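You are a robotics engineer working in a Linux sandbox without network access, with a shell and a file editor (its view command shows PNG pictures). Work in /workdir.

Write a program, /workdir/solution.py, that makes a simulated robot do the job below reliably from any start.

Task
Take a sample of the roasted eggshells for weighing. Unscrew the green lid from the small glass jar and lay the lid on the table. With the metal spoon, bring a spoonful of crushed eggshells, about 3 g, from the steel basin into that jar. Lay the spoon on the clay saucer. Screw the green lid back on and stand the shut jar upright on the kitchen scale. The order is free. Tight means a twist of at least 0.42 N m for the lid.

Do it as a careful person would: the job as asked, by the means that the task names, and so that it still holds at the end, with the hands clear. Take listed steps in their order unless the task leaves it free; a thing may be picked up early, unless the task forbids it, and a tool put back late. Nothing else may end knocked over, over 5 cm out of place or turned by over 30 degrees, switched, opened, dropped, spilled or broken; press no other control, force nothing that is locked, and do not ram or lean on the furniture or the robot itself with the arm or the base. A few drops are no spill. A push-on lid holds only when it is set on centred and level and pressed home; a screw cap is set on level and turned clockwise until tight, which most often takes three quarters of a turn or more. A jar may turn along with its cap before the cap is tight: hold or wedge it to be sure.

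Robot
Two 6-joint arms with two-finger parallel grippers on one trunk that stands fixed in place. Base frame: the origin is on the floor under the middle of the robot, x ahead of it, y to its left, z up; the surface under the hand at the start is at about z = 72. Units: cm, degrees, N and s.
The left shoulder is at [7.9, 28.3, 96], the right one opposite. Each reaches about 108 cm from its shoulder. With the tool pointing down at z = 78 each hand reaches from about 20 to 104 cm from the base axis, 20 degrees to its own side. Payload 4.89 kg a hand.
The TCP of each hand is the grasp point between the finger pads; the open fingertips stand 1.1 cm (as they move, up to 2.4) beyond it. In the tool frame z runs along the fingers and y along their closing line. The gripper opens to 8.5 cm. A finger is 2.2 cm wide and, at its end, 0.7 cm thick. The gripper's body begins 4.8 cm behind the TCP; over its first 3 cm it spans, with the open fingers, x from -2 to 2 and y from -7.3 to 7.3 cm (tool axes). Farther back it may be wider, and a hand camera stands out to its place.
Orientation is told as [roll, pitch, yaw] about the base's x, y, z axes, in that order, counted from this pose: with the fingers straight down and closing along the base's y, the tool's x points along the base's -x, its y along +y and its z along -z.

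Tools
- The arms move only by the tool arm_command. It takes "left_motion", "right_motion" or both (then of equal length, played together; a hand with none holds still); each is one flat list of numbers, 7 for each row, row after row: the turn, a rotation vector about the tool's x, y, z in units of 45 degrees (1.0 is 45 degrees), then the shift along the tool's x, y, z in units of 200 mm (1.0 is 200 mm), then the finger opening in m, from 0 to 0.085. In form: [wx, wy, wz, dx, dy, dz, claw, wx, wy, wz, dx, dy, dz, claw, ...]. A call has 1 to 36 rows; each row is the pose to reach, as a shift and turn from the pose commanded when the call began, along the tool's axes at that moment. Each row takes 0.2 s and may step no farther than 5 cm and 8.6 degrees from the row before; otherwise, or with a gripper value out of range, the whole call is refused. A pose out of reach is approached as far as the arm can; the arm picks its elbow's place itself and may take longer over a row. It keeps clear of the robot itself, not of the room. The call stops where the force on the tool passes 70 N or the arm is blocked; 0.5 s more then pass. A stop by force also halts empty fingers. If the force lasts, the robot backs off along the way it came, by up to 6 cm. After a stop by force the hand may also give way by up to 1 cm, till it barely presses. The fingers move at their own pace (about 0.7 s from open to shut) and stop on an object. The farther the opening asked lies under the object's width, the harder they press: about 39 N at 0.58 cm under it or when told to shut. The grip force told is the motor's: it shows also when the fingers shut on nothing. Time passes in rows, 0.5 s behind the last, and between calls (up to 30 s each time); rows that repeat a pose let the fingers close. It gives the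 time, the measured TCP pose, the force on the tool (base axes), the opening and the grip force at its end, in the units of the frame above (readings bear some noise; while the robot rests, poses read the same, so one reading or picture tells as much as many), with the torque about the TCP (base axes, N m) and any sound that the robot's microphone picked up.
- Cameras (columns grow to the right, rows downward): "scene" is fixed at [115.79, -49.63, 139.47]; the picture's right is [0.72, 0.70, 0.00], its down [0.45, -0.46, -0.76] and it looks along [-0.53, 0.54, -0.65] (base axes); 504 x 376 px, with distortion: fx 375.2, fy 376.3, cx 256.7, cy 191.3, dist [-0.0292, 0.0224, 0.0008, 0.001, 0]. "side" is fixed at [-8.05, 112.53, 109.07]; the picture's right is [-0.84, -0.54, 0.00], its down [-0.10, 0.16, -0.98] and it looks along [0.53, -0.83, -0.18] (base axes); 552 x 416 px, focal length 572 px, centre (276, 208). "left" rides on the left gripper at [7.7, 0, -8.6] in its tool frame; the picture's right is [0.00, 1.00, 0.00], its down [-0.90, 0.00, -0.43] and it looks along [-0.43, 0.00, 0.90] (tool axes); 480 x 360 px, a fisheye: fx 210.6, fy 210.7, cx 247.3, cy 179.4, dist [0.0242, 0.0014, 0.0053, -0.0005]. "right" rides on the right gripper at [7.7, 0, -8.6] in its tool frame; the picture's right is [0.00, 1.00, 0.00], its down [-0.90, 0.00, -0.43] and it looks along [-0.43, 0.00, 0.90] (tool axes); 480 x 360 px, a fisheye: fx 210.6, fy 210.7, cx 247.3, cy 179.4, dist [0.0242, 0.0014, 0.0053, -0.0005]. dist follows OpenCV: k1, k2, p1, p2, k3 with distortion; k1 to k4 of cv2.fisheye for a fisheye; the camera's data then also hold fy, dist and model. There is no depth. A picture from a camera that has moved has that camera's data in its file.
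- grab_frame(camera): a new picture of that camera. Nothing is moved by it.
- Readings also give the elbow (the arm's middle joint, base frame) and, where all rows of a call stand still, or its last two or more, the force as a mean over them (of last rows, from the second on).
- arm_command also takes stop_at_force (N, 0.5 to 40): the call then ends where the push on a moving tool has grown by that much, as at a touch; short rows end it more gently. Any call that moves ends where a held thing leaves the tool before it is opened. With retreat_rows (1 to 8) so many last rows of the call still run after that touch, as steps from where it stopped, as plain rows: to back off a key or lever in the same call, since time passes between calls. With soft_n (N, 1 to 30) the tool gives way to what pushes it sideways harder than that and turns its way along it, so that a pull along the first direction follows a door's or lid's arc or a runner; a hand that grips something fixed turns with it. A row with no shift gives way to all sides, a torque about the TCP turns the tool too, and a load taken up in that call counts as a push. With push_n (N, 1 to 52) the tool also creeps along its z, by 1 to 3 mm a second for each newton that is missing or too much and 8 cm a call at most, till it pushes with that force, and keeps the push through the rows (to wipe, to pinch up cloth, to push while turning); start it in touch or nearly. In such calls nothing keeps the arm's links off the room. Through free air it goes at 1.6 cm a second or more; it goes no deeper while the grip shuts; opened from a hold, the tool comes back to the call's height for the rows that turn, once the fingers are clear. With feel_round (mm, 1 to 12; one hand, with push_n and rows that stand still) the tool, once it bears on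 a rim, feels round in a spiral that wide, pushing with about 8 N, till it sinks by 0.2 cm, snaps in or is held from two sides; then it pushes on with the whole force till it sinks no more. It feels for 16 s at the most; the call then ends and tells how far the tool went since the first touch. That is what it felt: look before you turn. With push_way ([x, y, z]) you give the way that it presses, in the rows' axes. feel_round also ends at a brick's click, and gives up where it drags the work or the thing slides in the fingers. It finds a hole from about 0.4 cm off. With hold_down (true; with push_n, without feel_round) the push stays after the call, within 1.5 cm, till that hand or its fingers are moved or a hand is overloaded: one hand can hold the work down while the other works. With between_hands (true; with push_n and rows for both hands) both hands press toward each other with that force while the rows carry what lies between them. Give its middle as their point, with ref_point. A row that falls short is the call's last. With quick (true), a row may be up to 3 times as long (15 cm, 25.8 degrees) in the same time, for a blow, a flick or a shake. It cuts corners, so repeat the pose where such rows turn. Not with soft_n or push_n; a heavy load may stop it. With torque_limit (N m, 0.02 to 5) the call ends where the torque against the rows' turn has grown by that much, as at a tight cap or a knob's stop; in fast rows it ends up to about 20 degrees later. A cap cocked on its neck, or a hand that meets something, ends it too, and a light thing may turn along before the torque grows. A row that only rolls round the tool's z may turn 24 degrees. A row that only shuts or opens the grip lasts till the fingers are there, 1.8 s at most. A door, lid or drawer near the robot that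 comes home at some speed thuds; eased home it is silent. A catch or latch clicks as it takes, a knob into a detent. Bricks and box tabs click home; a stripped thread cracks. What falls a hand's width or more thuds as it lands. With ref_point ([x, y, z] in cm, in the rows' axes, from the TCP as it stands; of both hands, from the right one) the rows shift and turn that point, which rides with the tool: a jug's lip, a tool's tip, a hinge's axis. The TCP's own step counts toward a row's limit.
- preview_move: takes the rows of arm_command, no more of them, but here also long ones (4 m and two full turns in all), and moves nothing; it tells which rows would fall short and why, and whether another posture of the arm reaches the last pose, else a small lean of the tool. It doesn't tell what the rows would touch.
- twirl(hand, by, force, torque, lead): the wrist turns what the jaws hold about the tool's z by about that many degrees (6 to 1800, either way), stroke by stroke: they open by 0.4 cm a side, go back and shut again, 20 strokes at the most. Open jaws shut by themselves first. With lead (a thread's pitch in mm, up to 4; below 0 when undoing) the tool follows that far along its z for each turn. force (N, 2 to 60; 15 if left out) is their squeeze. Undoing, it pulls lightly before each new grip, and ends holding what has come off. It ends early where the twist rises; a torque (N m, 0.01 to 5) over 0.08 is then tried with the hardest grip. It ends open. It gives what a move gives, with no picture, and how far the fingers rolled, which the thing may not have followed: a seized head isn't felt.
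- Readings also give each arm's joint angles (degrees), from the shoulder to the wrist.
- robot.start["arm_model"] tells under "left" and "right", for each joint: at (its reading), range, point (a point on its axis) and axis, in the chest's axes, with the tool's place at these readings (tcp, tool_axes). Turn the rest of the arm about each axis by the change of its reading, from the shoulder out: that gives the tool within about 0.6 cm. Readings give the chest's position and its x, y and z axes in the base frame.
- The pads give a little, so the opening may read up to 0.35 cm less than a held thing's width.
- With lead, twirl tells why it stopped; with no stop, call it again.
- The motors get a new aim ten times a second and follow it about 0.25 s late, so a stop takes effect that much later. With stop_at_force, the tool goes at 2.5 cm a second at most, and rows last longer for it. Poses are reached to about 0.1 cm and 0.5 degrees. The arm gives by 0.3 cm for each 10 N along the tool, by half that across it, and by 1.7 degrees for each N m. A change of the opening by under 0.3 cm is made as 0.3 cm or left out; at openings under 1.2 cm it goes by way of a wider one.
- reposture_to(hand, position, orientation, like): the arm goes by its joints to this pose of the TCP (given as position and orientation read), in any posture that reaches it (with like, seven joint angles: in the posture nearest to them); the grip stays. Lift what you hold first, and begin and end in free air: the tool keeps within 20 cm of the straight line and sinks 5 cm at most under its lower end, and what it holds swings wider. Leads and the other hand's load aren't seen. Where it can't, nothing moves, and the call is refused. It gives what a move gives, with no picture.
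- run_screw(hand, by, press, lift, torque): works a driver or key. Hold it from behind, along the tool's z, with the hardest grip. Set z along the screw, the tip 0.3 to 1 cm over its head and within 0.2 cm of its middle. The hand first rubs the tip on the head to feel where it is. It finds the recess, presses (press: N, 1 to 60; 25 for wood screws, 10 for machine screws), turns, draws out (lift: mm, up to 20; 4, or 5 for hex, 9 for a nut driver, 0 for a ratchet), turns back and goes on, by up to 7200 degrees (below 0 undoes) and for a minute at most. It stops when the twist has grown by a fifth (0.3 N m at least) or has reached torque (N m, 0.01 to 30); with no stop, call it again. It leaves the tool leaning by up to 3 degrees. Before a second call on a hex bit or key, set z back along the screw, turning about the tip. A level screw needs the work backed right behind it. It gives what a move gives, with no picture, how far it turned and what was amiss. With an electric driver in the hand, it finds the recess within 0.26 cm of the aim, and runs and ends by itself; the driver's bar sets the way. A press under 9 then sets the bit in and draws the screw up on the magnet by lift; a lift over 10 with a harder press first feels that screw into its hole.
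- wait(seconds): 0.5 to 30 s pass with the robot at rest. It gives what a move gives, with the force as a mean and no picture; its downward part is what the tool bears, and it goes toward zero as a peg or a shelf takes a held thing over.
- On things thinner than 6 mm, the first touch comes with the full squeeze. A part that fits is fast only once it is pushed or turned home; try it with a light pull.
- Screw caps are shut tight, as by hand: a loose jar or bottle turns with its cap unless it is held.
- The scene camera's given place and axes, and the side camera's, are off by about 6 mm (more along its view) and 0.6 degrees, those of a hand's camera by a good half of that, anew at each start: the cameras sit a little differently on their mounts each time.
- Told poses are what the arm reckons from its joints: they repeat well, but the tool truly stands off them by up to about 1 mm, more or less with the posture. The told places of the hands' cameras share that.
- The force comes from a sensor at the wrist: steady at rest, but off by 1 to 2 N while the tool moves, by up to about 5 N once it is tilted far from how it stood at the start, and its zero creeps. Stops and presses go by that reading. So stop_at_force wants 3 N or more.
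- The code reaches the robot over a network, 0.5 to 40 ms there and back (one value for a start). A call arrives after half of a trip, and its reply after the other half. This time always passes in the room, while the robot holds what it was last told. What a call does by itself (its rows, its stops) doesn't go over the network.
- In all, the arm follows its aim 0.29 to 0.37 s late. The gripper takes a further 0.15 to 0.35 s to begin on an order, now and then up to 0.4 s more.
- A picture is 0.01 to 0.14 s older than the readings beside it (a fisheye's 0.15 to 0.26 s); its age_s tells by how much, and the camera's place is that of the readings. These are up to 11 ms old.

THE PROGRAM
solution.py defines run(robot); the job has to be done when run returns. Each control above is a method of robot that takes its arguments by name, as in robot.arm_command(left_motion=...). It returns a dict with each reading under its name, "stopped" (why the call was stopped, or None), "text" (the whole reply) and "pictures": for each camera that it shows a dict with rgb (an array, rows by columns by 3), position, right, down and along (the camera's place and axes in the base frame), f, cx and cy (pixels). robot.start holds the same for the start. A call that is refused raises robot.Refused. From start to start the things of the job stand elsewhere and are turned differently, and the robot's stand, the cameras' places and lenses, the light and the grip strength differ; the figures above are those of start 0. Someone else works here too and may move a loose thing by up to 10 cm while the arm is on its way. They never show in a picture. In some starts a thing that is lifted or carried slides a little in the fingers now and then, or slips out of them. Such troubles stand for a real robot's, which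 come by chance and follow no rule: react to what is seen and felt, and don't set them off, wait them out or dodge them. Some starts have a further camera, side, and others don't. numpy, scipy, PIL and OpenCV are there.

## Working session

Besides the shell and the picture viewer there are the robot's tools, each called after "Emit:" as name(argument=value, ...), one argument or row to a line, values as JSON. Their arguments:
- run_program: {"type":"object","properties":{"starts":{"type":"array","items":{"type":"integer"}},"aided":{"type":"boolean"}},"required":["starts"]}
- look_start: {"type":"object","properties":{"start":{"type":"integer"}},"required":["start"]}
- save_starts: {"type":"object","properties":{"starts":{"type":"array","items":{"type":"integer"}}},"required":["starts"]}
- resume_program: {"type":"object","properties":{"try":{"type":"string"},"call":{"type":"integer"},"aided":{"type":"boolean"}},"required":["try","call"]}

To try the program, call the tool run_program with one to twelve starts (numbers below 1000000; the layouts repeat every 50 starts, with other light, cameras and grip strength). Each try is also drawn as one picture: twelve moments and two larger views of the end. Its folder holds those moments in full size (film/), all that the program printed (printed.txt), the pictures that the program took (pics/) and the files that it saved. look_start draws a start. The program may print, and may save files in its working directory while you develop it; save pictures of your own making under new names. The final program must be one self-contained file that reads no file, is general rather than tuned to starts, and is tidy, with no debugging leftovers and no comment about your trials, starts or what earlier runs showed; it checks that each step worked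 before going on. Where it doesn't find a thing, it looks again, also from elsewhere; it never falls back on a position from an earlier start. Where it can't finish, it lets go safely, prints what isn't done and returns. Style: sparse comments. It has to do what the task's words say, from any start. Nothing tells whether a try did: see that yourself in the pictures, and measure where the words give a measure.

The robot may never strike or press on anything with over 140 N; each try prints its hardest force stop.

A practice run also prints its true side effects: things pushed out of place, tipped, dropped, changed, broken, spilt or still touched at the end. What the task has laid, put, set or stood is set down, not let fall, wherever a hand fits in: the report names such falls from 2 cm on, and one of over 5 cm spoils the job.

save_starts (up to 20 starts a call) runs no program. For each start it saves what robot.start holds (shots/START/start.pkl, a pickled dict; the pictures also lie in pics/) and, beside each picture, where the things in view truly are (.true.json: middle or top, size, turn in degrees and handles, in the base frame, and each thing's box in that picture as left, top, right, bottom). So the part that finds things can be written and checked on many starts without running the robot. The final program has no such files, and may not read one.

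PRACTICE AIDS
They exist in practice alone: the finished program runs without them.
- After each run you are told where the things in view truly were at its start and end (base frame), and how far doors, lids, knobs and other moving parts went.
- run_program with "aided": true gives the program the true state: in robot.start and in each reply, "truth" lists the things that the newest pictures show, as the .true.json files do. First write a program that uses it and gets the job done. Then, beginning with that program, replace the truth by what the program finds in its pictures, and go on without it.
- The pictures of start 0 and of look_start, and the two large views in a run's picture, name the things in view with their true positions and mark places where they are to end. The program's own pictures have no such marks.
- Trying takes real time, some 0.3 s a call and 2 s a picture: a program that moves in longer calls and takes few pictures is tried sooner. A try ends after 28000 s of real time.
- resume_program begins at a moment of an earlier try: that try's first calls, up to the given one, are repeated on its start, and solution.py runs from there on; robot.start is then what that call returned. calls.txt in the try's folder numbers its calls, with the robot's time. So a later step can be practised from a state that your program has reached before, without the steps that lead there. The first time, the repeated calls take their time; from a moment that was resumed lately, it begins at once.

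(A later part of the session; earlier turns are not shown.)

Emit:
resume_program(
  try="011_start3",
  call=148,
  aided=true,
)

```text
start 3: the program ran to its end; ended at 439 s after 168 calls; force stops 0; side effects: spare jar is still touched; spare jar/cap is still touched; picture: runs/013_start3/film.png
truly, at the start (base frame, cm): sample jar middle [45.2, -4.1, 77.4], turned -110.0 degrees; spoon middle [46.8, 43.8, 72.9], turned 45.0 degrees; steel basin middle [80.0, 30.0, 77.3], turned -90.0 degrees; plant saucer middle [38.5, -22.4, 73.4], turned -107.0 degrees; kitchen scale pan top [73.3, -26.5, 73.8], turned -88.0 degrees; big vinegar bottle middle [83.1, 59.3, 91.3], turned -46.0 degrees; kitchen scale tare button middle [63.1, -32.3, 73.9], slid to -0.0 (shut 0.0, open 0.2); kitchen scale middle [71.5, -26.5, 72.9], turned -88.0 degrees; lid middle [96.5, -30.0, 88.4], turned -105.0 degrees; funnel middle [92.1, 33.6, 84.3], turned -115.0 degrees; hand scoop middle [71.5, -43.5, 74.1], turned -4.0 degrees; small batch jar middle [96.5, -30.0, 80.4], turned -105.0 degrees; measuring jug middle [70.0, -60.0, 79.2], turned -110.0 degrees; blue canister cap middle [80.8, 7.6, 90.7], turned -87.0 degrees; plastic canister middle [81.2, 0.0, 81.9], turned -87.0 degrees; wooden spoon middle [95.0, -42.0, 72.8], turned 0.0 degrees
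truly, at the end (base frame, cm): sample jar middle [58.2, 17.3, 78.1], turned -93.0 degrees; spoon middle [51.0, 41.1, 72.9], turned 75.0 degrees; steel basin middle [80.0, 30.0, 77.3], turned -90.0 degrees; plant saucer middle [38.5, -22.4, 73.4], turned -107.0 degrees; kitchen scale pan top [73.3, -26.5, 73.8], turned -88.0 degrees; lid middle [58.2, 17.2, 83.4], turned -70.0 degrees; blue canister cap middle [80.8, 7.6, 90.7], turned -87.0 degrees; plastic canister middle [81.2, 0.0, 81.9], turned -87.0 degrees; funnel middle [91.7, 33.5, 83.9], turned -107.0 degrees
truly, parts that move: kitchen scale tare button slides from 0 (shut) to 2 (open) mm: -0 at the start, -0 to -0 on the way, -0 at the end
58.29, 17.36, 84.17] [-0.3, 0.4, -23.6] F [-1.0, 0.3, 0.4] Tz 0.04 w 7.17 39.4 !! ["stopped in row 3 (left hand): the force on the tool changed by as much as was asked; the commanded pose now lies on the row's line, as far along as the tool got"]
147  t 387.6 l [58.32, 17.37, 84.15] [-0.3, 0.4, -44.9] F [-0.8, 0.7, 0.3] Tz 0.03 w 7.17 39.4
149  PIC
   TRUTH [('sample jar', [58.4, 17.3, 77.7], -94.0, 0, [8.4, 8.4, 10.8]), ('lid', [58.4, 17.3, 83.1], -60.0, 0, [7.2, 7.1, 1.5])]
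150  t 389.5 l [58.58, 17.45, 84.58] [-0.4, 0.5, -44.9] F [-4.0, -1.1, -1.3] Tz 0.01 w 7.17 39.9
151  t 407.3 l [58.4, 17.15, 83.92] [-0.1, 0.4, -46.4] F [-1.6, 8.8, 9.1] Tz -0.05 w 7.17 40.3 !! ['the left tool went since the first touch: [-0.13, -0.29, -0.03]']
   FEEL -45 pose-jar [ 0.3  -0.56  0.82] F [-1.19  8.55  8.7 ]
154  PIC
   TRUTH [('sample jar', [58.4, 17.2, 77.5], -95.0, 1, [8.4, 8.4, 10.8]), ('lid', [58.5, 17.1, 82.8], -62.0, 1, [7.2, 7.1, 1.5])]
155  t 411.0 l [58.42, 17.09, 84.23] [0.2, 0.4, -46.4] F [0.7, 4.9, 2.7] Tz 0.01 w 7.17 39.5 !! ["stopped in row 5 (left hand): the force on the tool changed by as much as was asked; the commanded pose now lies on the row's line, as far along as the tool got"]
156  t 412.2 l [58.42, 16.93, 84.31] [0.3, -0.1, -28.7] F [2.7, 2.9, 1.5] Tz -2.06 w 7.03 38.2
157  t 413.6 l [58.42, 16.95, 84.5] [0.4, -0.1, -28.8] F [0.0, 0.5, -1.2] Tz -0.09 w 7.03 37.4 !! ["stopped in row 4 (left hand): the force on the tool changed by as much as was asked; the commanded pose now lies on the row's line, as far along as the tool got"]
158  t 414.8 l [58.39, 16.95, 84.43] [0.1, 0.0, -44.8] F [-0.7, 0.2, 0.2] Tz 0.08 w 7.03 37.2
160  PIC
   TRUTH [('sample jar', [58.2, 17.2, 78.1], -91.0, 2, [8.4, 8.4, 10.8]), ('lid', [58.2, 17.1, 83.3], -72.0, 2, [7.2, 7.1, 1.5])]
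161  t 416.7 l [58.31, 17.52, 84.59] [-0.7, -0.8, -45.0] F [-1.8, -11.7, -3.3] Tz -0.04 w 7.03 37.4
162  t 434.1 l [58.39, 17.02, 84.23] [0.1, -0.4, -43.1] F [-2.4, 2.5, 9.2] Tz -0.02 w 7.03 37.2 !! ['the left tool went since the first touch: [0.12, -0.48, 0.11]']
   FEEL 135 pose-jar [ 0.39 -0.65  1.13] F [-2.08  1.9   8.63]
165  PIC
   TRUTH [('sample jar', [58.2, 17.3, 77.8], -93.0, 1, [8.4, 8.4, 10.8]), ('lid', [58.2, 17.2, 83.1], -70.0, 2, [7.2, 7.1, 1.5])]
166  t 437.7 l [58.32, 17.0, 84.54] [0.1, -0.4, -43.1] F [-0.3, 0.1, -3.2] Tz -0.01 w 7.03 37.7
168  PIC
   TRUTH [('sample jar', [58.2, 17.3, 78.1], -93.0, 1, [8.4, 8.4, 10.8]), ('lid', [58.2, 17.2, 83.4], -70.0, 2, [7.2, 7.1, 1.5])]
```

```bash
cd /workdir/dev; ./lg 013_start3 | cut -c1-220 | grep -E "CENTRE|TRUTH|LID|JAR|ACROSS|ALONG|FEEL|first touch"; ./lg 013_start3 120 146 | cut -c1-200
```

```text
 TRUTH [('sample jar' [58.6 17.7 77.4] -107.0 0 [8.4 8.4 10.8]) ('lid' [42.6 13.1 72.7] -50.0 0 [7.2 7.1 1.5])]
 CENTRE -135 aim [58.49 17.33] pose [58.47 17.43] f [-2.98 1.6 1.1 ] side -3.24
 CENTRE -135 aim [58.38 17.44] pose [58.38 17.46] f [0.34 1.28 0.56] side -0.66
 CENTRE -135 aim [58.35 17.47] pose [58.38 17.45] f [0.64 1.26 0.57] side -0.44
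 CENTRE -45 aim [58.34 17.48] pose [58.54 17.61] f [3.5 4.38 3.1 ] side 5.57
 CENTRE -45 aim [58.53 17.68] pose [58.59 17.71] f [0.21 0.95 2.55] side 0.82
 CENTRE -45 aim [58.56 17.71] pose [58.59 17.71] f [0.6 1.22 2.9 ] side 1.29
 CENTRE -135 aim [58.61 17.75] pose [58.6 17.74] f [-0.05 0.2 0.71] side -0.18
 CENTRE -135 aim [58.6 17.76] pose [58.6 17.74] f [0.03 0.17 0.74] side -0.10
 CENTRE -135 aim [58.6 17.76] pose [58.6 17.74] f [0.03 0.2 0.69] side -0.12
 CENTRE -45 aim [58.59 17.77] pose [58.59 17.79] f [-0.77 -0.54 0.56] side -0.93
 CENTRE -45 aim [58.56 17.74] pose [58.59 17.79] f [-0.81 -0.54 0.51] side -0.95
 CENTRE -45 aim [58.53 17.7 ] pose [58.57 17.75] f [0.26 1.86 0.65] side 1.50
 TRUTH [('sample jar' [58.6 17.7 77.4] -106.0 0 [8.4 8.4 10.8]) ('lid' [42.6 13.1 72.7] -50.0 0 [7.2 7.1 1.5])]
 LID [42.43 13.03 73.84 45.1 0. 0.1 ] [ 42.42 13.02 73.87 -45.2 -0.1 0. ]
 TRUTH [('sample jar' [58.6 17.7 77.4] -106.0 0 [8.4 8.4 10.8]) ('lid' [42.4 13.0 72.8] -49.0 0 [7.2 7.1 1.5])]
 TRUTH [('sample jar' [58.6 17.7 77.4] -106.0 0 [8.4 8.4 10.8]) ('lid' [58.5 17.8 84.6] -47.0 0 [7.2 7.1 1.5])]
JAR [58.58 17.76 83.1 ]
 ACROSS 0 pose-jar [ 0.02 -0.01 1.04] F [0.23 0.11 0.14]
 ACROSS 0.08 pose-jar [-0. 0.09 1.01] F [0.36 0.06 0.18]
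 ACROSS -0.08 pose-jar [-0.04 -0.05 1.06] F [ 0. -0.31 -0.11]
 ACROSS 0.16 pose-jar [-0. 0.19 1.55] F [-0.02 0.12 -0.16]
 ACROSS -0.16 pose-jar [ 0.01 -0.18 1.54] F [0.09 0.27 0.09]
 ACROSS 0.24 pose-jar [-0.02 0.27 1.55] F [ 0.18 0.07 -0.02]
 ACROSS -0.24 pose-jar [-0.04 -0.22 1.55] F [0.1 0. 0.48]
 TRUTH [('sample jar' [58.6 17.7 77.4] -106.0 0 [8.4 8.4 10.8]) ('lid' [58.4 17.6 83.7] -47.0 0 [7.2 7.1 1.5])]
 ALONG 0.08 pose-jar [ 0.11 -0.01 1.01] F [0.07 0.1 0.07]
 TRUTH [('sample jar' [58.6 17.7 77.4] -106.0 0 [8.4 8.4 10.8]) ('lid' [58.6 17.7 83.7] -47.0 0 [7.2 7.1 1.5])]
 ALONG -0.08 pose-jar [-0.08 0.01 1.01] F [-0.01 -0.19 -0.27]
 TRUTH [('sample jar' [58.6 17.7 77.4] -106.0 0 [8.4 8.4 10.8]) ('lid' [58.5 17.8 83.7] -47.0 0 [7.2 7.1 1.5])]
 ALONG 0.16 pose-jar [0.17 0.02 0.94] F [-0.09 -0.22 -0.26]
 TRUTH [('sample jar' [58.6 17.7 77.4] -106.0 0 [8.4 8.4 10.8]) ('lid' [58.7 17.6 83.8] -47.0 0 [7.2 7.1 1.5])]
 ALONG -0.16 pose-jar [-0.19 0. 1.56] F [-0.12 -0.03 0.03]
 TRUTH [('sample jar' [58.6 17.7 77.4] -106.0 0 [8.4 8.4 10.8]) ('lid' [58.5 17.9 83.7] -47.0 0 [7.2 7.1 1.5])]
 ALONG 0.24 pose-jar [0.17 0.01 1.5 ] F [-0.35 0.13 -0.36]
 TRUTH [('sample jar' [58.6 17.7 77.4] -106.0 0 [8.4 8.4 10.8]) ('lid' [58.7 17.6 83.8] -47.0 0 [7.2 7.1 1.5])]
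 ALONG -0.24 pose-jar [-0.27 0.06 1.55] F [-0.01 0.1 0.54]
 TRUTH [('sample jar' [58.6 17.7 77.4] -106.0 0 [8.4 8.4 10.8]) ('lid' [58.4 18.0 83.7] -47.0 0 [7.2 7.1 1.5])]
129 t 354.0 l [58.56 17.65 83.84] [0.3 0.1 -45.2] F [1.1 0.6 -0.8] Tz 0.07 w 7.08 38.9 !! ['the left tool went since the first touch: [-0.2 -0.34 -0.79]' 'stopped in row 3 (left hand): it sank and bears again or is held 
 FEEL 45 pose-jar [ 0.06 -0.09 0.74] F [-0.68 0.76 0.68]
 TRUTH [('sample jar' [58.6 17.7 77.4] -106.0 0 [8.4 8.4 10.8]) ('lid' [58.6 17.7 82.7] -47.0 0 [7.2 7.1 1.5])]
 TRUTH [('sample jar' [58.5 17.4 77.5] -96.0 1 [8.4 8.4 10.8]) ('lid' [58.6 17.3 82.8] -49.0 1 [7.2 7.1 1.5])]
140 t 379.9 l [58.38 17.44 83.8] [0.3 -0.1 -49.1] F [0.6 2.2 8.3] Tz -0.05 w 7.08 40.0 !! ['the left tool went since the first touch: [-0.01 -0.01 0.0]']
 FEEL -135 pose-jar [ 0.08 -0.36 0.7 ] F [1.42 1.3 7.93]
 TRUTH [('sample jar' [58.5 17.4 77.4] -97.0 1 [8.4 8.4 10.8]) ('lid' [58.5 17.3 82.7] -53.0 1 [7.2 7.1 1.5])]
 TRUTH [('sample jar' [58.4 17.3 77.7] -94.0 0 [8.4 8.4 10.8]) ('lid' [58.4 17.3 83.1] -60.0 0 [7.2 7.1 1.5])]
151 t 407.3 l [58.4 17.15 83.92] [-0.1 0.4 -46.4] F [-1.6 8.8 9.1] Tz -0.05 w 7.17 40.3 !! ['the left tool went since the first touch: [-0.13 -0.29 -0.03]']
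 FEEL -45 pose-jar [ 0.3 -0.56 0.82] F [-1.19 8.55 8.7 ]
 TRUTH [('sample jar' [58.4 17.2 77.5] -95.0 1 [8.4 8.4 10.8]) ('lid' [58.5 17.1 82.8] -62.0 1 [7.2 7.1 1.5])]
 TRUTH [('sample jar' [58.2 17.2 78.1] -91.0 2 [8.4 8.4 10.8]) ('lid' [58.2 17.1 83.3] -72.0 2 [7.2 7.1 1.5])]
162 t 434.1 l [58.39 17.02 84.23] [0.1 -0.4 -43.1] F [-2.4 2.5 9.2] Tz -0.02 w 7.03 37.2 !! ['the left tool went since the first touch: [0.12 -0.48 0.11]']
 FEEL 135 pose-jar [ 0.39 -0.65 1.13] F [-2.08 1.9 8.63]
 TRUTH [('sample jar' [58.2 17.3 77.8] -93.0 1 [8.4 8.4 10.8]) ('lid' [58.2 17.2 83.1] -70.0 2 [7.2 7.1 1.5])]
 TRUTH [('sample jar' [58.2 17.3 78.1] -93.0 1 [8.4 8.4 10.8]) ('lid' [58.2 17.2 83.4] -70.0 2 [7.2 7.1 1.5])]
 TRUTH [('sample jar' [58.6 17.7 77.4] -106.0 0 [8.4 8.4 10.8]) ('lid' [58.7 17.6 83.8] -47.0 0 [7.2 7.1 1.5])]
122 t 339.1 l [58.44 17.97 84.95] [0.0 -0.1 -45.2] F [-0.5 0.3 0.0] Tz 0.01 w 7.08 38.9
123 t 340.6 l [58.43 17.99 84.65] [0.0 -0.1 -45.2] F [-0.3 0.6 0.5] Tz 0.0 w 7.08 38.7 !! [TOUCH]
 ALONG -0.24 pose-jar [-0.27 0.06 1.55] F [-0.01 0.1 0.54]
125 t 342.5 l [58.42 17.97 84.86] [0.0 -0.1 -45.2] F [-0.1 0.0 0.1] Tz 0.01 w 7.08 38.6
 TRUTH [('sample jar' [58.6 17.7 77.4] -106.0 0 [8.4 8.4 10.8]) ('lid' [58.4 18.0 83.7] -47.0 0 [7.2 7.1 1.5])]
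128 t 344.4 l [58.78 17.98 84.64] [0.0 -0.1 -45.2] F [-1.2 -0.1 0.6] Tz 0.02 w 7.08 39.2
129 t 354.0 l [58.56 17.65 83.84] [0.3 0.1 -45.2] F [1.1 0.6 -0.8] Tz 0.07 w 7.08 38.9 !! ['the left tool went since the first touch: [-0.2 -0.34 -0.79]' 'stopped in row 3 (left hand): it sank and bea
 FEEL 45 pose-jar [ 0.06 -0.09 0.74] F [-0.68 0.76 0.68]
 TRUTH [('sample jar' [58.6 17.7 77.4] -106.0 0 [8.4 8.4 10.8]) ('lid' [58.6 17.7 82.7] -47.0 0 [7.2 7.1 1.5])]
133 t 356.7 l [58.56 17.64 83.84] [0.2 0.1 -45.2] F [-0.9 0.0 -1.1] Tz -0.03 w 7.08 38.6 !! [TOUCH]
134 t 357.9 l [58.46 17.44 83.83] [-0.5 0.1 -29.1] F [-6.2 -3.1 2.3] Tz -2.2 w 7.08 39.9
135 t 359.3 l [58.48 17.46 83.93] [-0.5 0.1 -29.0] F [-0.2 1.2 0.7] Tz 0.02 w 7.08 40.3 !! [TOUCH]
136 t 360.5 l [58.48 17.44 83.89] [-0.2 0.2 -44.7] F [-0.4 0.0 -1.0] Tz 0.11 w 7.08 40.0
 TRUTH [('sample jar' [58.5 17.4 77.5] -96.0 1 [8.4 8.4 10.8]) ('lid' [58.6 17.3 82.8] -49.0 1 [7.2 7.1 1.5])]
139 t 362.4 l [58.37 17.49 84.31] [0.0 0.2 -45.0] F [3.9 -1.5 -11.0] Tz 0.11 w 7.08 39.9
140 t 379.9 l [58.38 17.44 83.8] [0.3 -0.1 -49.1] F [0.6 2.2 8.3] Tz -0.05 w 7.08 40.0 !! ['the left tool went since the first touch: [-0.01 -0.01 0.0]']
 FEEL -135 pose-jar [ 0.08 -0.36 0.7 ] F [1.42 1.3 7.93]
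 TRUTH [('sample jar' [58.5 17.4 77.4] -97.0 1 [8.4 8.4 10.8]) ('lid' [58.5 17.3 82.7] -53.0 1 [7.2 7.1 1.5])]
144 t 383.7 l [58.37 17.41 84.01] [0.5 0.1 -49.0] F [0.1 -0.1 -1.1] Tz 0.02 w 7.08 40.1 !! [TOUCH]
145 t 385.1 l [58.25 17.37 84.02] [-0.4 0.4 -25.7] F [0.1 1.4 -0.2] Tz -1.18 w 7.17 39.6
146 t 386.4 l [58.29 17.36 84.17] [-0.3 0.4 -23.6] F [-1.0 0.3 0.4] Tz 0.04 w 7.17 39.4 !! [TOUCH]
```

```bash
cd /workdir/dev; ls; cat build.sh; cat src/a_base.py; cat src/c_hand.py
```

```text
build.sh
cam.py
clean.py
common.py
e1.py
e2.py
e3.py
e4.py
e5.py
e6.py
e7.py
e8.py
f0.pk
f1.pk
fing.py
fing2.py
heap.py
lay.py
lay2.py
lg
lib0.py
lib1.py
m.png
m2.png
m_left0.png
m_right0.png
m_scene0.png
m_scene1.png
m_side0.png
mock.py
mont.py
o1.txt
o2.txt
spgeo.py
src
t.py
topkl.py
vfeat.py
vh.py
vneg.py
vs.py
vt.py
x_lid.py
x_probe.py
#!/bin/bash
cd /workdir/dev/src
cat a_base.py b_vision.py c_hand.py d_job.py > ../clean.py
if [ "$1" = dev ]; then cat ../clean.py z_dev.py > /workdir/solution.py; else cp ../clean.py /workdir/solution.py; fi
"""Spoon a 3 g sample of eggshells into the small jar, shut it and stand it on the scale.

The left hand works the lid and the spoon; the right one steadies the jar and takes it to the scale.
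Lengths are in cm and angles in degrees, in the base frame. A pose is [x, y, z, yaw, pitch, roll].
"""
from collections import namedtuple

import cv2
import numpy as np
from scipy import ndimage
from scipy.spatial.transform import Rotation

TABLE = 72.0
JAR_HEIGHT = 11.1
JAR_TOP = TABLE + JAR_HEIGHT
LID_HEIGHT = 1.5
SCALE_HEIGHT = 1.8
HEAP_TOP, HEAP_SLOPE = TABLE + 14.85, 0.425
CRUISE = JAR_TOP + 5

OPEN = 8.5
LID_WIDTHS = (6.6, 7.5)
HANDLE_WIDTHS = (0.6, 1.3)
SPOON_LEAN = 30.0
SPOON_TIP = np.array([12.45, 0.0, 1.25])
SCOOP_HEADING = 30.0

SAMPLE, LEAST_SAMPLE, MOST_SAMPLE = 3.2, 2.75, 3.65  # g
TIGHT = 0.7  # N m

UP = np.array([0.0, 0.0, 1.0])


def vec(*values):
    return np.array(values, float)


def at(point, z):
    return vec(point[0], point[1], z)


def way(angle):
    return vec(np.cos(np.radians(angle)), np.sin(np.radians(angle)), 0)


def bearing(vector):
    return np.degrees(np.arctan2(vector[1], vector[0]))


def apart(a, b):
    return np.hypot(a[0] - b[0], a[1] - b[1])


def gap_between(first, second):
    """The least level distance between two points or segments."""
    a, b = (np.linspace(ends[0], ends[-1], 30)[:, :2] for ends in map(np.atleast_2d, (first, second)))
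    return np.linalg.norm(a[:, None] - b, axis=-1).min()


def wrap(angle, about=0.0):
    return (angle - about + 180) % 360 - 180 + about


def turned(angles):
    return Rotation.from_euler('ZYX', angles, degrees=True).as_matrix()


def tool_axes(pose):
    return turned(pose[3:]) * [-1, 1, -1]


# ---------------------------------------------------------------- moving

class Setback(Exception):
    """Something went wrong that another try may put right."""


def line(start, end, step=4.0, turn=7.5):
    change = end - start
    count = int(np.ceil(max(np.linalg.norm(change[:3]) / step, np.linalg.norm(change[3:]) / turn, 1)))
    return list(np.linspace(start, end, count + 1)[1:])


def through(poses, **limits):
    return [pose for start, end in zip(poses, poses[1:]) for pose in line(start, end, **limits)]


class Hand:
    def __init__(self, robot, name):
        self.robot, self.name, self.reading = robot, name, robot.start
        self.aim = np.zeros(6)
        self.aim = self.pose
        self.claw = OPEN
        self.load = None
        self.camera_shift = None

    def read(self, key):
        return np.asarray(self.reading[f'{self.name}_{key}'], float)

    @property
    def pose(self):
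        roll, pitch, yaw = self.read('orientation')
        return vec(*self.read('position'), wrap(yaw, self.aim[3]), pitch, roll)

    def miss(self, poses):
        change = poses - self.pose
        return np.linalg.norm(change[..., :3], axis=-1) + 0.15 * np.linalg.norm(wrap(change[..., 3:]), axis=-1)

    def rows(self, path):
        axes, rows = tool_axes(self.aim), []
        for pose in path:
            turn = Rotation.from_matrix(axes.T @ tool_axes(pose)).as_rotvec() / (np.pi / 4)
            rows += [*turn, *(pose[:3] - self.aim[:3]) @ axes / 20, self.claw / 100]
        return {f'{self.name}_motion': [float(value) for value in rows]}

    def play(self, path, **options):
        """Follows the poses; returns why it ended early, or None."""
        for first in range(0, len(path), 36):
            part = path[first:first + 36]
            self.reading = self.robot.arm_command(**self.rows(part), **options)
            if self.reading['stopped'] or self.miss(part[-1]) > 0.9:
                passed = np.array(through([self.aim, *part], step=0.02, turn=0.15))
                self.aim = passed[self.miss(passed).argmin()]
                if self.miss(self.aim) > 0.4 or 'stop_at_force' not in options:
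                    self.aim = self.pose
                return self.reading['stopped'] or 'it fell short'
            self.aim = part[-1]
        return None

    def follow(self, path, **options):
        reason = self.play(path, **options)
        if reason:
            raise Setback(f'the {self.name} arm stopped: {reason}')

    def goal(self, place=None, yaw=None, pitch=None):
        return vec(*(self.aim[:3] if place is None else place), self.aim[3] if yaw is None else yaw,
                   self.aim[4] if pitch is None else pitch, 0)

    def move(self, place=None, yaw=None, pitch=None, step=4.0, turn=7.5, **options):
        self.follow(line(self.aim, self.goal(place, yaw, pitch), step, turn), **options)

    def route(self, goal, height=CRUISE):
        """Up to a height that clears the jar, across, and down; a short hop goes straight."""
        if apart(goal, self.aim) < 2 and np.abs(goal - self.aim)[3:].max() < 15:
            return [self.aim, goal]
        return [self.aim, *(vec(*at(end, max(end[2], height)), *end[3:]) for end in (self.aim, goal)), goal]

    def travel(self, place, yaw=None, pitch=None, height=CRUISE):
        self.follow(through(self.route(self.goal(place, yaw, pitch), height), step=3.0 if self.load else 4.0))

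    def reaches(self, goal):
        path = through(self.route(goal), step=15, turn=40)
        return 'fall short' not in self.robot.preview_move(**self.rows(path))['text']

    def touch(self, expected, force=3.5, step=0.3):
        """Goes down till it meets something; returns how far over the expected height that was."""
        for _ in range(3):
            before = self.aim[2]
            self.play(line(self.aim, self.goal(at(self.aim, expected - 0.7)), step), stop_at_force=force)
            if self.aim[2] < expected + 0.3 or before - self.aim[2] < 0.15:
                break
        return self.aim[2] - expected

    def grip(self, opening):
        self.claw = opening
        self.play([self.aim])
        return float(self.read('width'))

    def grasp(self, thing, widths):
        if not widths[0] < self.grip(0) < widths[1]:
            raise Setback(f'the fingers missed the {thing}')
        self.load = thing

    def release(self, opening=OPEN):
        self.load = None
        self.grip(opening)

    def rise(self, height=CRUISE):
        if self.aim[2] < height:
            self.play(line(self.aim, self.goal(at(self.aim, height)), 3.0))

    def rest(self):
        self.reading = self.robot.wait(seconds=0.5)
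        return self.read('mean force')

    def look(self):
        self.rest()
        if self.miss(self.aim) > 0.2:
            self.aim = self.pose
        shift = 0.0 if self.camera_shift is None else tool_axes(self.pose) @ self.camera_shift
        return View(self.robot.grab_frame(camera=self.name)['pictures'][self.name], shift)
```

```bash
cd /workdir/dev; cat src/b_vision.py
```

```text
# ---------------------------------------------------------------- seeing

# Half the outline of the open gripper in its camera, in focal lengths from the picture's centre.
GRIPPER = np.array([(0, .55), (.3, .57), (.35, .5), (.3, .25), (.33, .13), (.48, .16), (.6, .34),
                    (.8, .35), (1, .66), (1, 1), (0, 1)])

Cues = namedtuple('Cues', 'light warmth seen')
Shape = namedtuple('Shape', 'points normals edge turns cell least parts', defaults=[1])
Sighting = namedtuple('Sighting', 'place yaw score fitted')


class View:
    """A picture from a hand's fisheye camera."""

    def __init__(self, picture, shift=0.0):
        self.rgb = np.asarray(picture['rgb'], np.float32)
        self.position = np.asarray(picture['position'], float) + shift
        self.axes = np.array([picture[key] for key in ('right', 'down', 'along')], float)
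        self.focal = vec(picture['f'], picture['fy'])
        self.centre = vec(picture['cx'], picture['cy'])
        self.lens = [*picture['dist'][3::-1], 1]
        seen = np.zeros(self.rgb.shape[:2], np.float32)
        cv2.circle(seen, self.centre.astype(int).tolist(), int(1.13 * self.focal[0]), 1, -1)
        for side in (-1, 1):
            cv2.fillPoly(seen, [np.int32(self.centre + GRIPPER * [side, 1] * self.focal)], 0)
        smooth = cv2.GaussianBlur(self.rgb, (0, 0), 0.6) + 8
        self.cues = np.dstack([np.log(smooth.mean(2)), np.log(smooth[..., 0] / smooth[..., 1]), seen])

    def project(self, points):
        local = (points - self.position) @ self.axes.T
        radius = np.hypot(local[..., :1], local[..., 1:2]) + 1e-9
        angle = np.arctan2(radius, local[..., 2:])
        return self.centre + self.focal * local[..., :2] / radius * angle * np.polyval(self.lens, angle ** 2)

    def sample(self, image, points):
        where = np.moveaxis(self.project(points)[..., ::-1], -1, 0)
        return np.array([ndimage.map_coordinates(layer, where, order=1) for layer in np.moveaxis(image, -1, 0)])


def soft(value, scale):
    return value / (np.abs(value) + scale)


def ramp(value, low, high):
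    return np.clip((value - low) / (high - low), 0, 1)


def spoon_edge(inner, outer, across):
    dimmest, wood = np.minimum(outer.light, across.light), np.minimum(outer.warmth, across.warmth)
    contrast = np.maximum(dimmest - inner.light, (inner.light - np.maximum(outer.light, across.light)) / 2)
    by_light = ramp(inner.warmth, 0.45, 0.25) * soft(np.maximum(contrast, 0), 0.25)
    by_colour = soft(np.maximum(wood - inner.warmth, -0.015), 0.07)
    return np.clip(np.maximum(wood / 0.15, dimmest - 4.3), 0.3, 1) * (by_light + by_colour) / 2


def steel_edge(inner, outer, across):
    grey = ramp(inner.warmth, 0.55, 0.35) * ramp(inner.warmth, -0.3, -0.15)
    contrast = soft(outer.warmth - inner.warmth, 0.08) + soft(np.abs(outer.light - inner.light), 0.3)
    return np.clip(outer.warmth / 0.12, 0.3, 1) * grey * contrast / 2


def dark_edge(inner, outer, across):
    change = outer.light - inner.light
    return soft(np.maximum(change, -change / 3) + 2 * np.maximum(outer.warmth - inner.warmth, 0), 0.8)


def green_edge(inner, outer, across):
    return ramp(inner.warmth, 0, -0.25) * soft(np.maximum(outer.warmth - inner.warmth, 0), 0.7)


def clay_edge(inner, outer, across):
    return np.clip(outer.warmth / 0.1, 0.3, 1) * soft(inner.warmth - outer.warmth, 0.15)


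def circle(radius, height, count):
    normals = np.array([way(angle) for angle in np.arange(count) * 360 / count])
    return radius * normals + height * UP, normals


def rectangle(length, width, height):
    points, normals = [], []
    for angle, depth, side in zip(range(0, 360, 90), [length, width] * 2, [width, length] * 2):
        for along in np.linspace(2 - side / 2, side / 2 - 2, 10):
            points.append(at(way(angle) * depth / 2 + way(angle + 90) * along, height))
            normals.append(way(angle))
    return np.array(points), np.array(normals)


def spoon_outline():
    """Handle, then bowl, as it lies; the origin is on the table under the place to grip."""
    handle = [(x, np.interp(x, [-6, -4, 0, 5.5], [.5, .55, .48, .29]), np.interp(x, [-6.4, 0, 5], [.2, .9, 1.6]))
              for x in np.linspace(-5.6, 5.4, 11)]
    bowl = [(9.45 - 3 * np.cos(a), 1.92 * np.sin(a) * (1 + 0.1 * np.cos(a)), SPOON_TIP[2])
            for a in np.radians(np.linspace(33, 173, 11))]
    sides = []
    for points in (np.array(handle), np.array(bowl)):
        normals = np.cross(UP, np.gradient(points, axis=0))
        normals /= np.linalg.norm(normals, axis=1, keepdims=True)
        sides += [np.stack([points, normals]) * [1, side, 1] for side in (-1, 1)]
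    return np.concatenate(sides, axis=1)


SPOON = Shape(*spoon_outline(), spoon_edge, range(0, 360, 3), cell=0.25, least=0.24, parts=2)
HELD_SPOON = SPOON._replace(edge=dark_edge)
SCALE = Shape(*rectangle(22, 17, SCALE_HEIGHT), steel_edge, range(-90, 90, 3), cell=0.4, least=0.38)
BASIN = Shape(*circle(17.9, 10.0, 90), steel_edge, [0], cell=0.4, least=0.3)
SAUCER = Shape(*circle(7.45, 2.7, 48), clay_edge, [0], cell=0.35, least=0.28)
LID = Shape(*circle(3.55, 0, 48), green_edge, [0], cell=0.3, least=0.3)


def probes(shape, gap):
    """For each point of the outline: just inside, just outside, and outside on the other side."""
    room = np.abs(shape.points[:, 1:2]) + np.abs(shape.normals[:, :1])
    outer = shape.points + gap * shape.normals
    return np.array([shape.points - np.minimum(gap, room) * shape.normals, outer, outer * [1, -1, 1]])


def match(view, shape, poses, gap):
    points = np.einsum('kij,spj->spki', turned(poses[:, 3:]), probes(shape, gap)) + poses[:, :3]
    inner, outer, across = (Cues(*cues) for cues in np.swapaxes(view.sample(view.cues, points), 0, 1))
    seen = (inner.seen * outer.seen).reshape(shape.parts, -1, len(poses))
    supports = (seen * shape.edge(inner, outer, across).reshape(seen.shape)).mean(1) / np.maximum(seen.mean(1), 0.75)
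    return np.maximum(supports, 0).prod(0) ** (1 / shape.parts)


def refine(view, shape, pose, spread):
    """Cross-entropy search for the pose near the given one at which the outline fits best."""
    random = np.random.default_rng(0)
    finest = max(0.1, np.linalg.norm(view.position - pose[:3]) / 170)
    mean, scatter = np.zeros(6), np.eye(6)
    for gap in np.geomspace(max(0.4, finest), finest, 14):
        tries = random.multivariate_normal(mean, scatter, 300)
        scores = match(view, shape, pose + tries * spread, gap) - 0.003 * (tries ** 2).sum(1)
        best = tries[np.argsort(scores)[-40:]]
        mean, scatter = best.mean(0), 0.9 * np.cov(best.T) + 0.2 * scatter
    return pose + mean * spread, scores.max()


def scan(view, shape, around, reach):
    """The best fit of the outline on a grid of places and turns round a point."""
    cell = shape.cell
    half, rim = int(reach / cell), int(np.hypot(*shape.points.T[:2]).max() / cell) + 3
    axis = np.arange(-half - rim, half + rim + 1) * cell
    grid = around + np.stack(np.broadcast_arrays(axis[:, None], axis, 0), -1)
    cues = view.sample(view.cues, grid + shape.points[:, 2].mean() * UP)
    places = grid[rim:-rim, rim:-rim]
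    off_robot = places[..., 0] > 25

    def shifted(offset):
        i, j = rim + np.rint(offset[:2] / cell).astype(int)
        return Cues(*cues[:, i:i + 2 * half + 1, j:j + 2 * half + 1])

    def support(part):
        total = count = 0
        for points in part:
            inner, outer, across = map(shifted, points)
            seen = inner.seen * outer.seen
            total, count = total + seen * shape.edge(inner, outer, across), count + seen
        return np.maximum(total, 0) / np.maximum(count, 0.75 * len(part))

    best, pose = 0, None
    parts = np.array_split(np.swapaxes(probes(shape, 1.5 * cell), 0, 1), shape.parts)
    for yaw in shape.turns:
        supports = [support(part @ turned([yaw, 0, 0]).T) for part in parts]
        scores = off_robot * np.prod(supports, axis=0) ** (1 / shape.parts)
        index = np.unravel_index(scores.argmax(), scores.shape)
        if scores[index] > best:
            best, pose = scores[index], vec(*places[index], yaw, 0, 0)
    return pose, best


def find(view, shape, around, reach):
    pose, score = scan(view, shape, around, reach)
    if score < shape.least:
        return None
    spread = vec(0.4, 0.4, 0.5, 0, 0, 0) if len(shape.turns) == 1 else vec(0.3, 0.3, 0, 2, 0, 0)
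    pose, _ = refine(view, shape, pose, spread)
    ray = pose[:3] + shape.points[:, 2].mean() * UP - view.position
    return Sighting(pose[:3] + ray * (around[2] - pose[2]) / ray[2], pose[3], score, pose[:3])


def find_held_spoon(view, expected):
    """The spoon's pose near the expected one, or None; it may have slid and pivoted between the pads."""
    fits = [refine(view, HELD_SPOON, expected + vec(0, 0, 0, 0, pivot, 0), vec(0.4, 0.4, 0.05, 1.5, 4, 0))
            for pivot in (0, -15, 15)]
    pose, score = max(fits, key=lambda fit: fit[1] - abs(fit[0][4] - expected[4]) / 200)
    return pose if score > HELD_SPOON.least else None


FLAKE_GRAMS_PER_CM2 = 0.62


def patch(view, pose, middle, size, cell):
    """Local coordinates and colours of a square patch that lies level in a thing's frame."""
    x, y = np.meshgrid(*[np.arange(-size / 2, size / 2, cell)] * 2)
    points = pose[:3] + (middle + np.dstack([x, y, 0 * x])) @ turned(pose[3:]).T
    return x, y, view.sample(view.rgb, points)


def grams_on_spoon(view, pose):
    """Flakes are as white as the heap behind them; their mirror images in the bowl are dimmer."""
    cell = 0.04
    x, y, colour = patch(view, pose, vec(9.45, 0, SPOON_TIP[2]), 8, cell)
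    radius = np.hypot(x / 3, y / (1.92 * (1 - x / 30)))
    white = colour.min(0)
    flakes = (white > 0.88 * np.percentile(white[radius > 1.15], 90)) & (radius < 0.95)
    flakes = cv2.morphologyEx(np.uint8(flakes), cv2.MORPH_OPEN, cv2.getStructuringElement(cv2.MORPH_ELLIPSE, (9, 9)))
    return flakes.sum() * cell ** 2 * FLAKE_GRAMS_PER_CM2


def grams_in_jar(view, jar):
    """Flakes, lit or shaded, lack the green of the jar's bottom."""
    cell = 0.05
    x, y, colour = patch(view, vec(*at(jar, TABLE), 0, 0, 0), 0.8 * UP, 8, cell)
    green = (colour[1] - colour[0])[np.hypot(x, y) < 3.4]
    return (green < np.percentile(green, 70) / 2).sum() * cell ** 2 * FLAKE_GRAMS_PER_CM2
```

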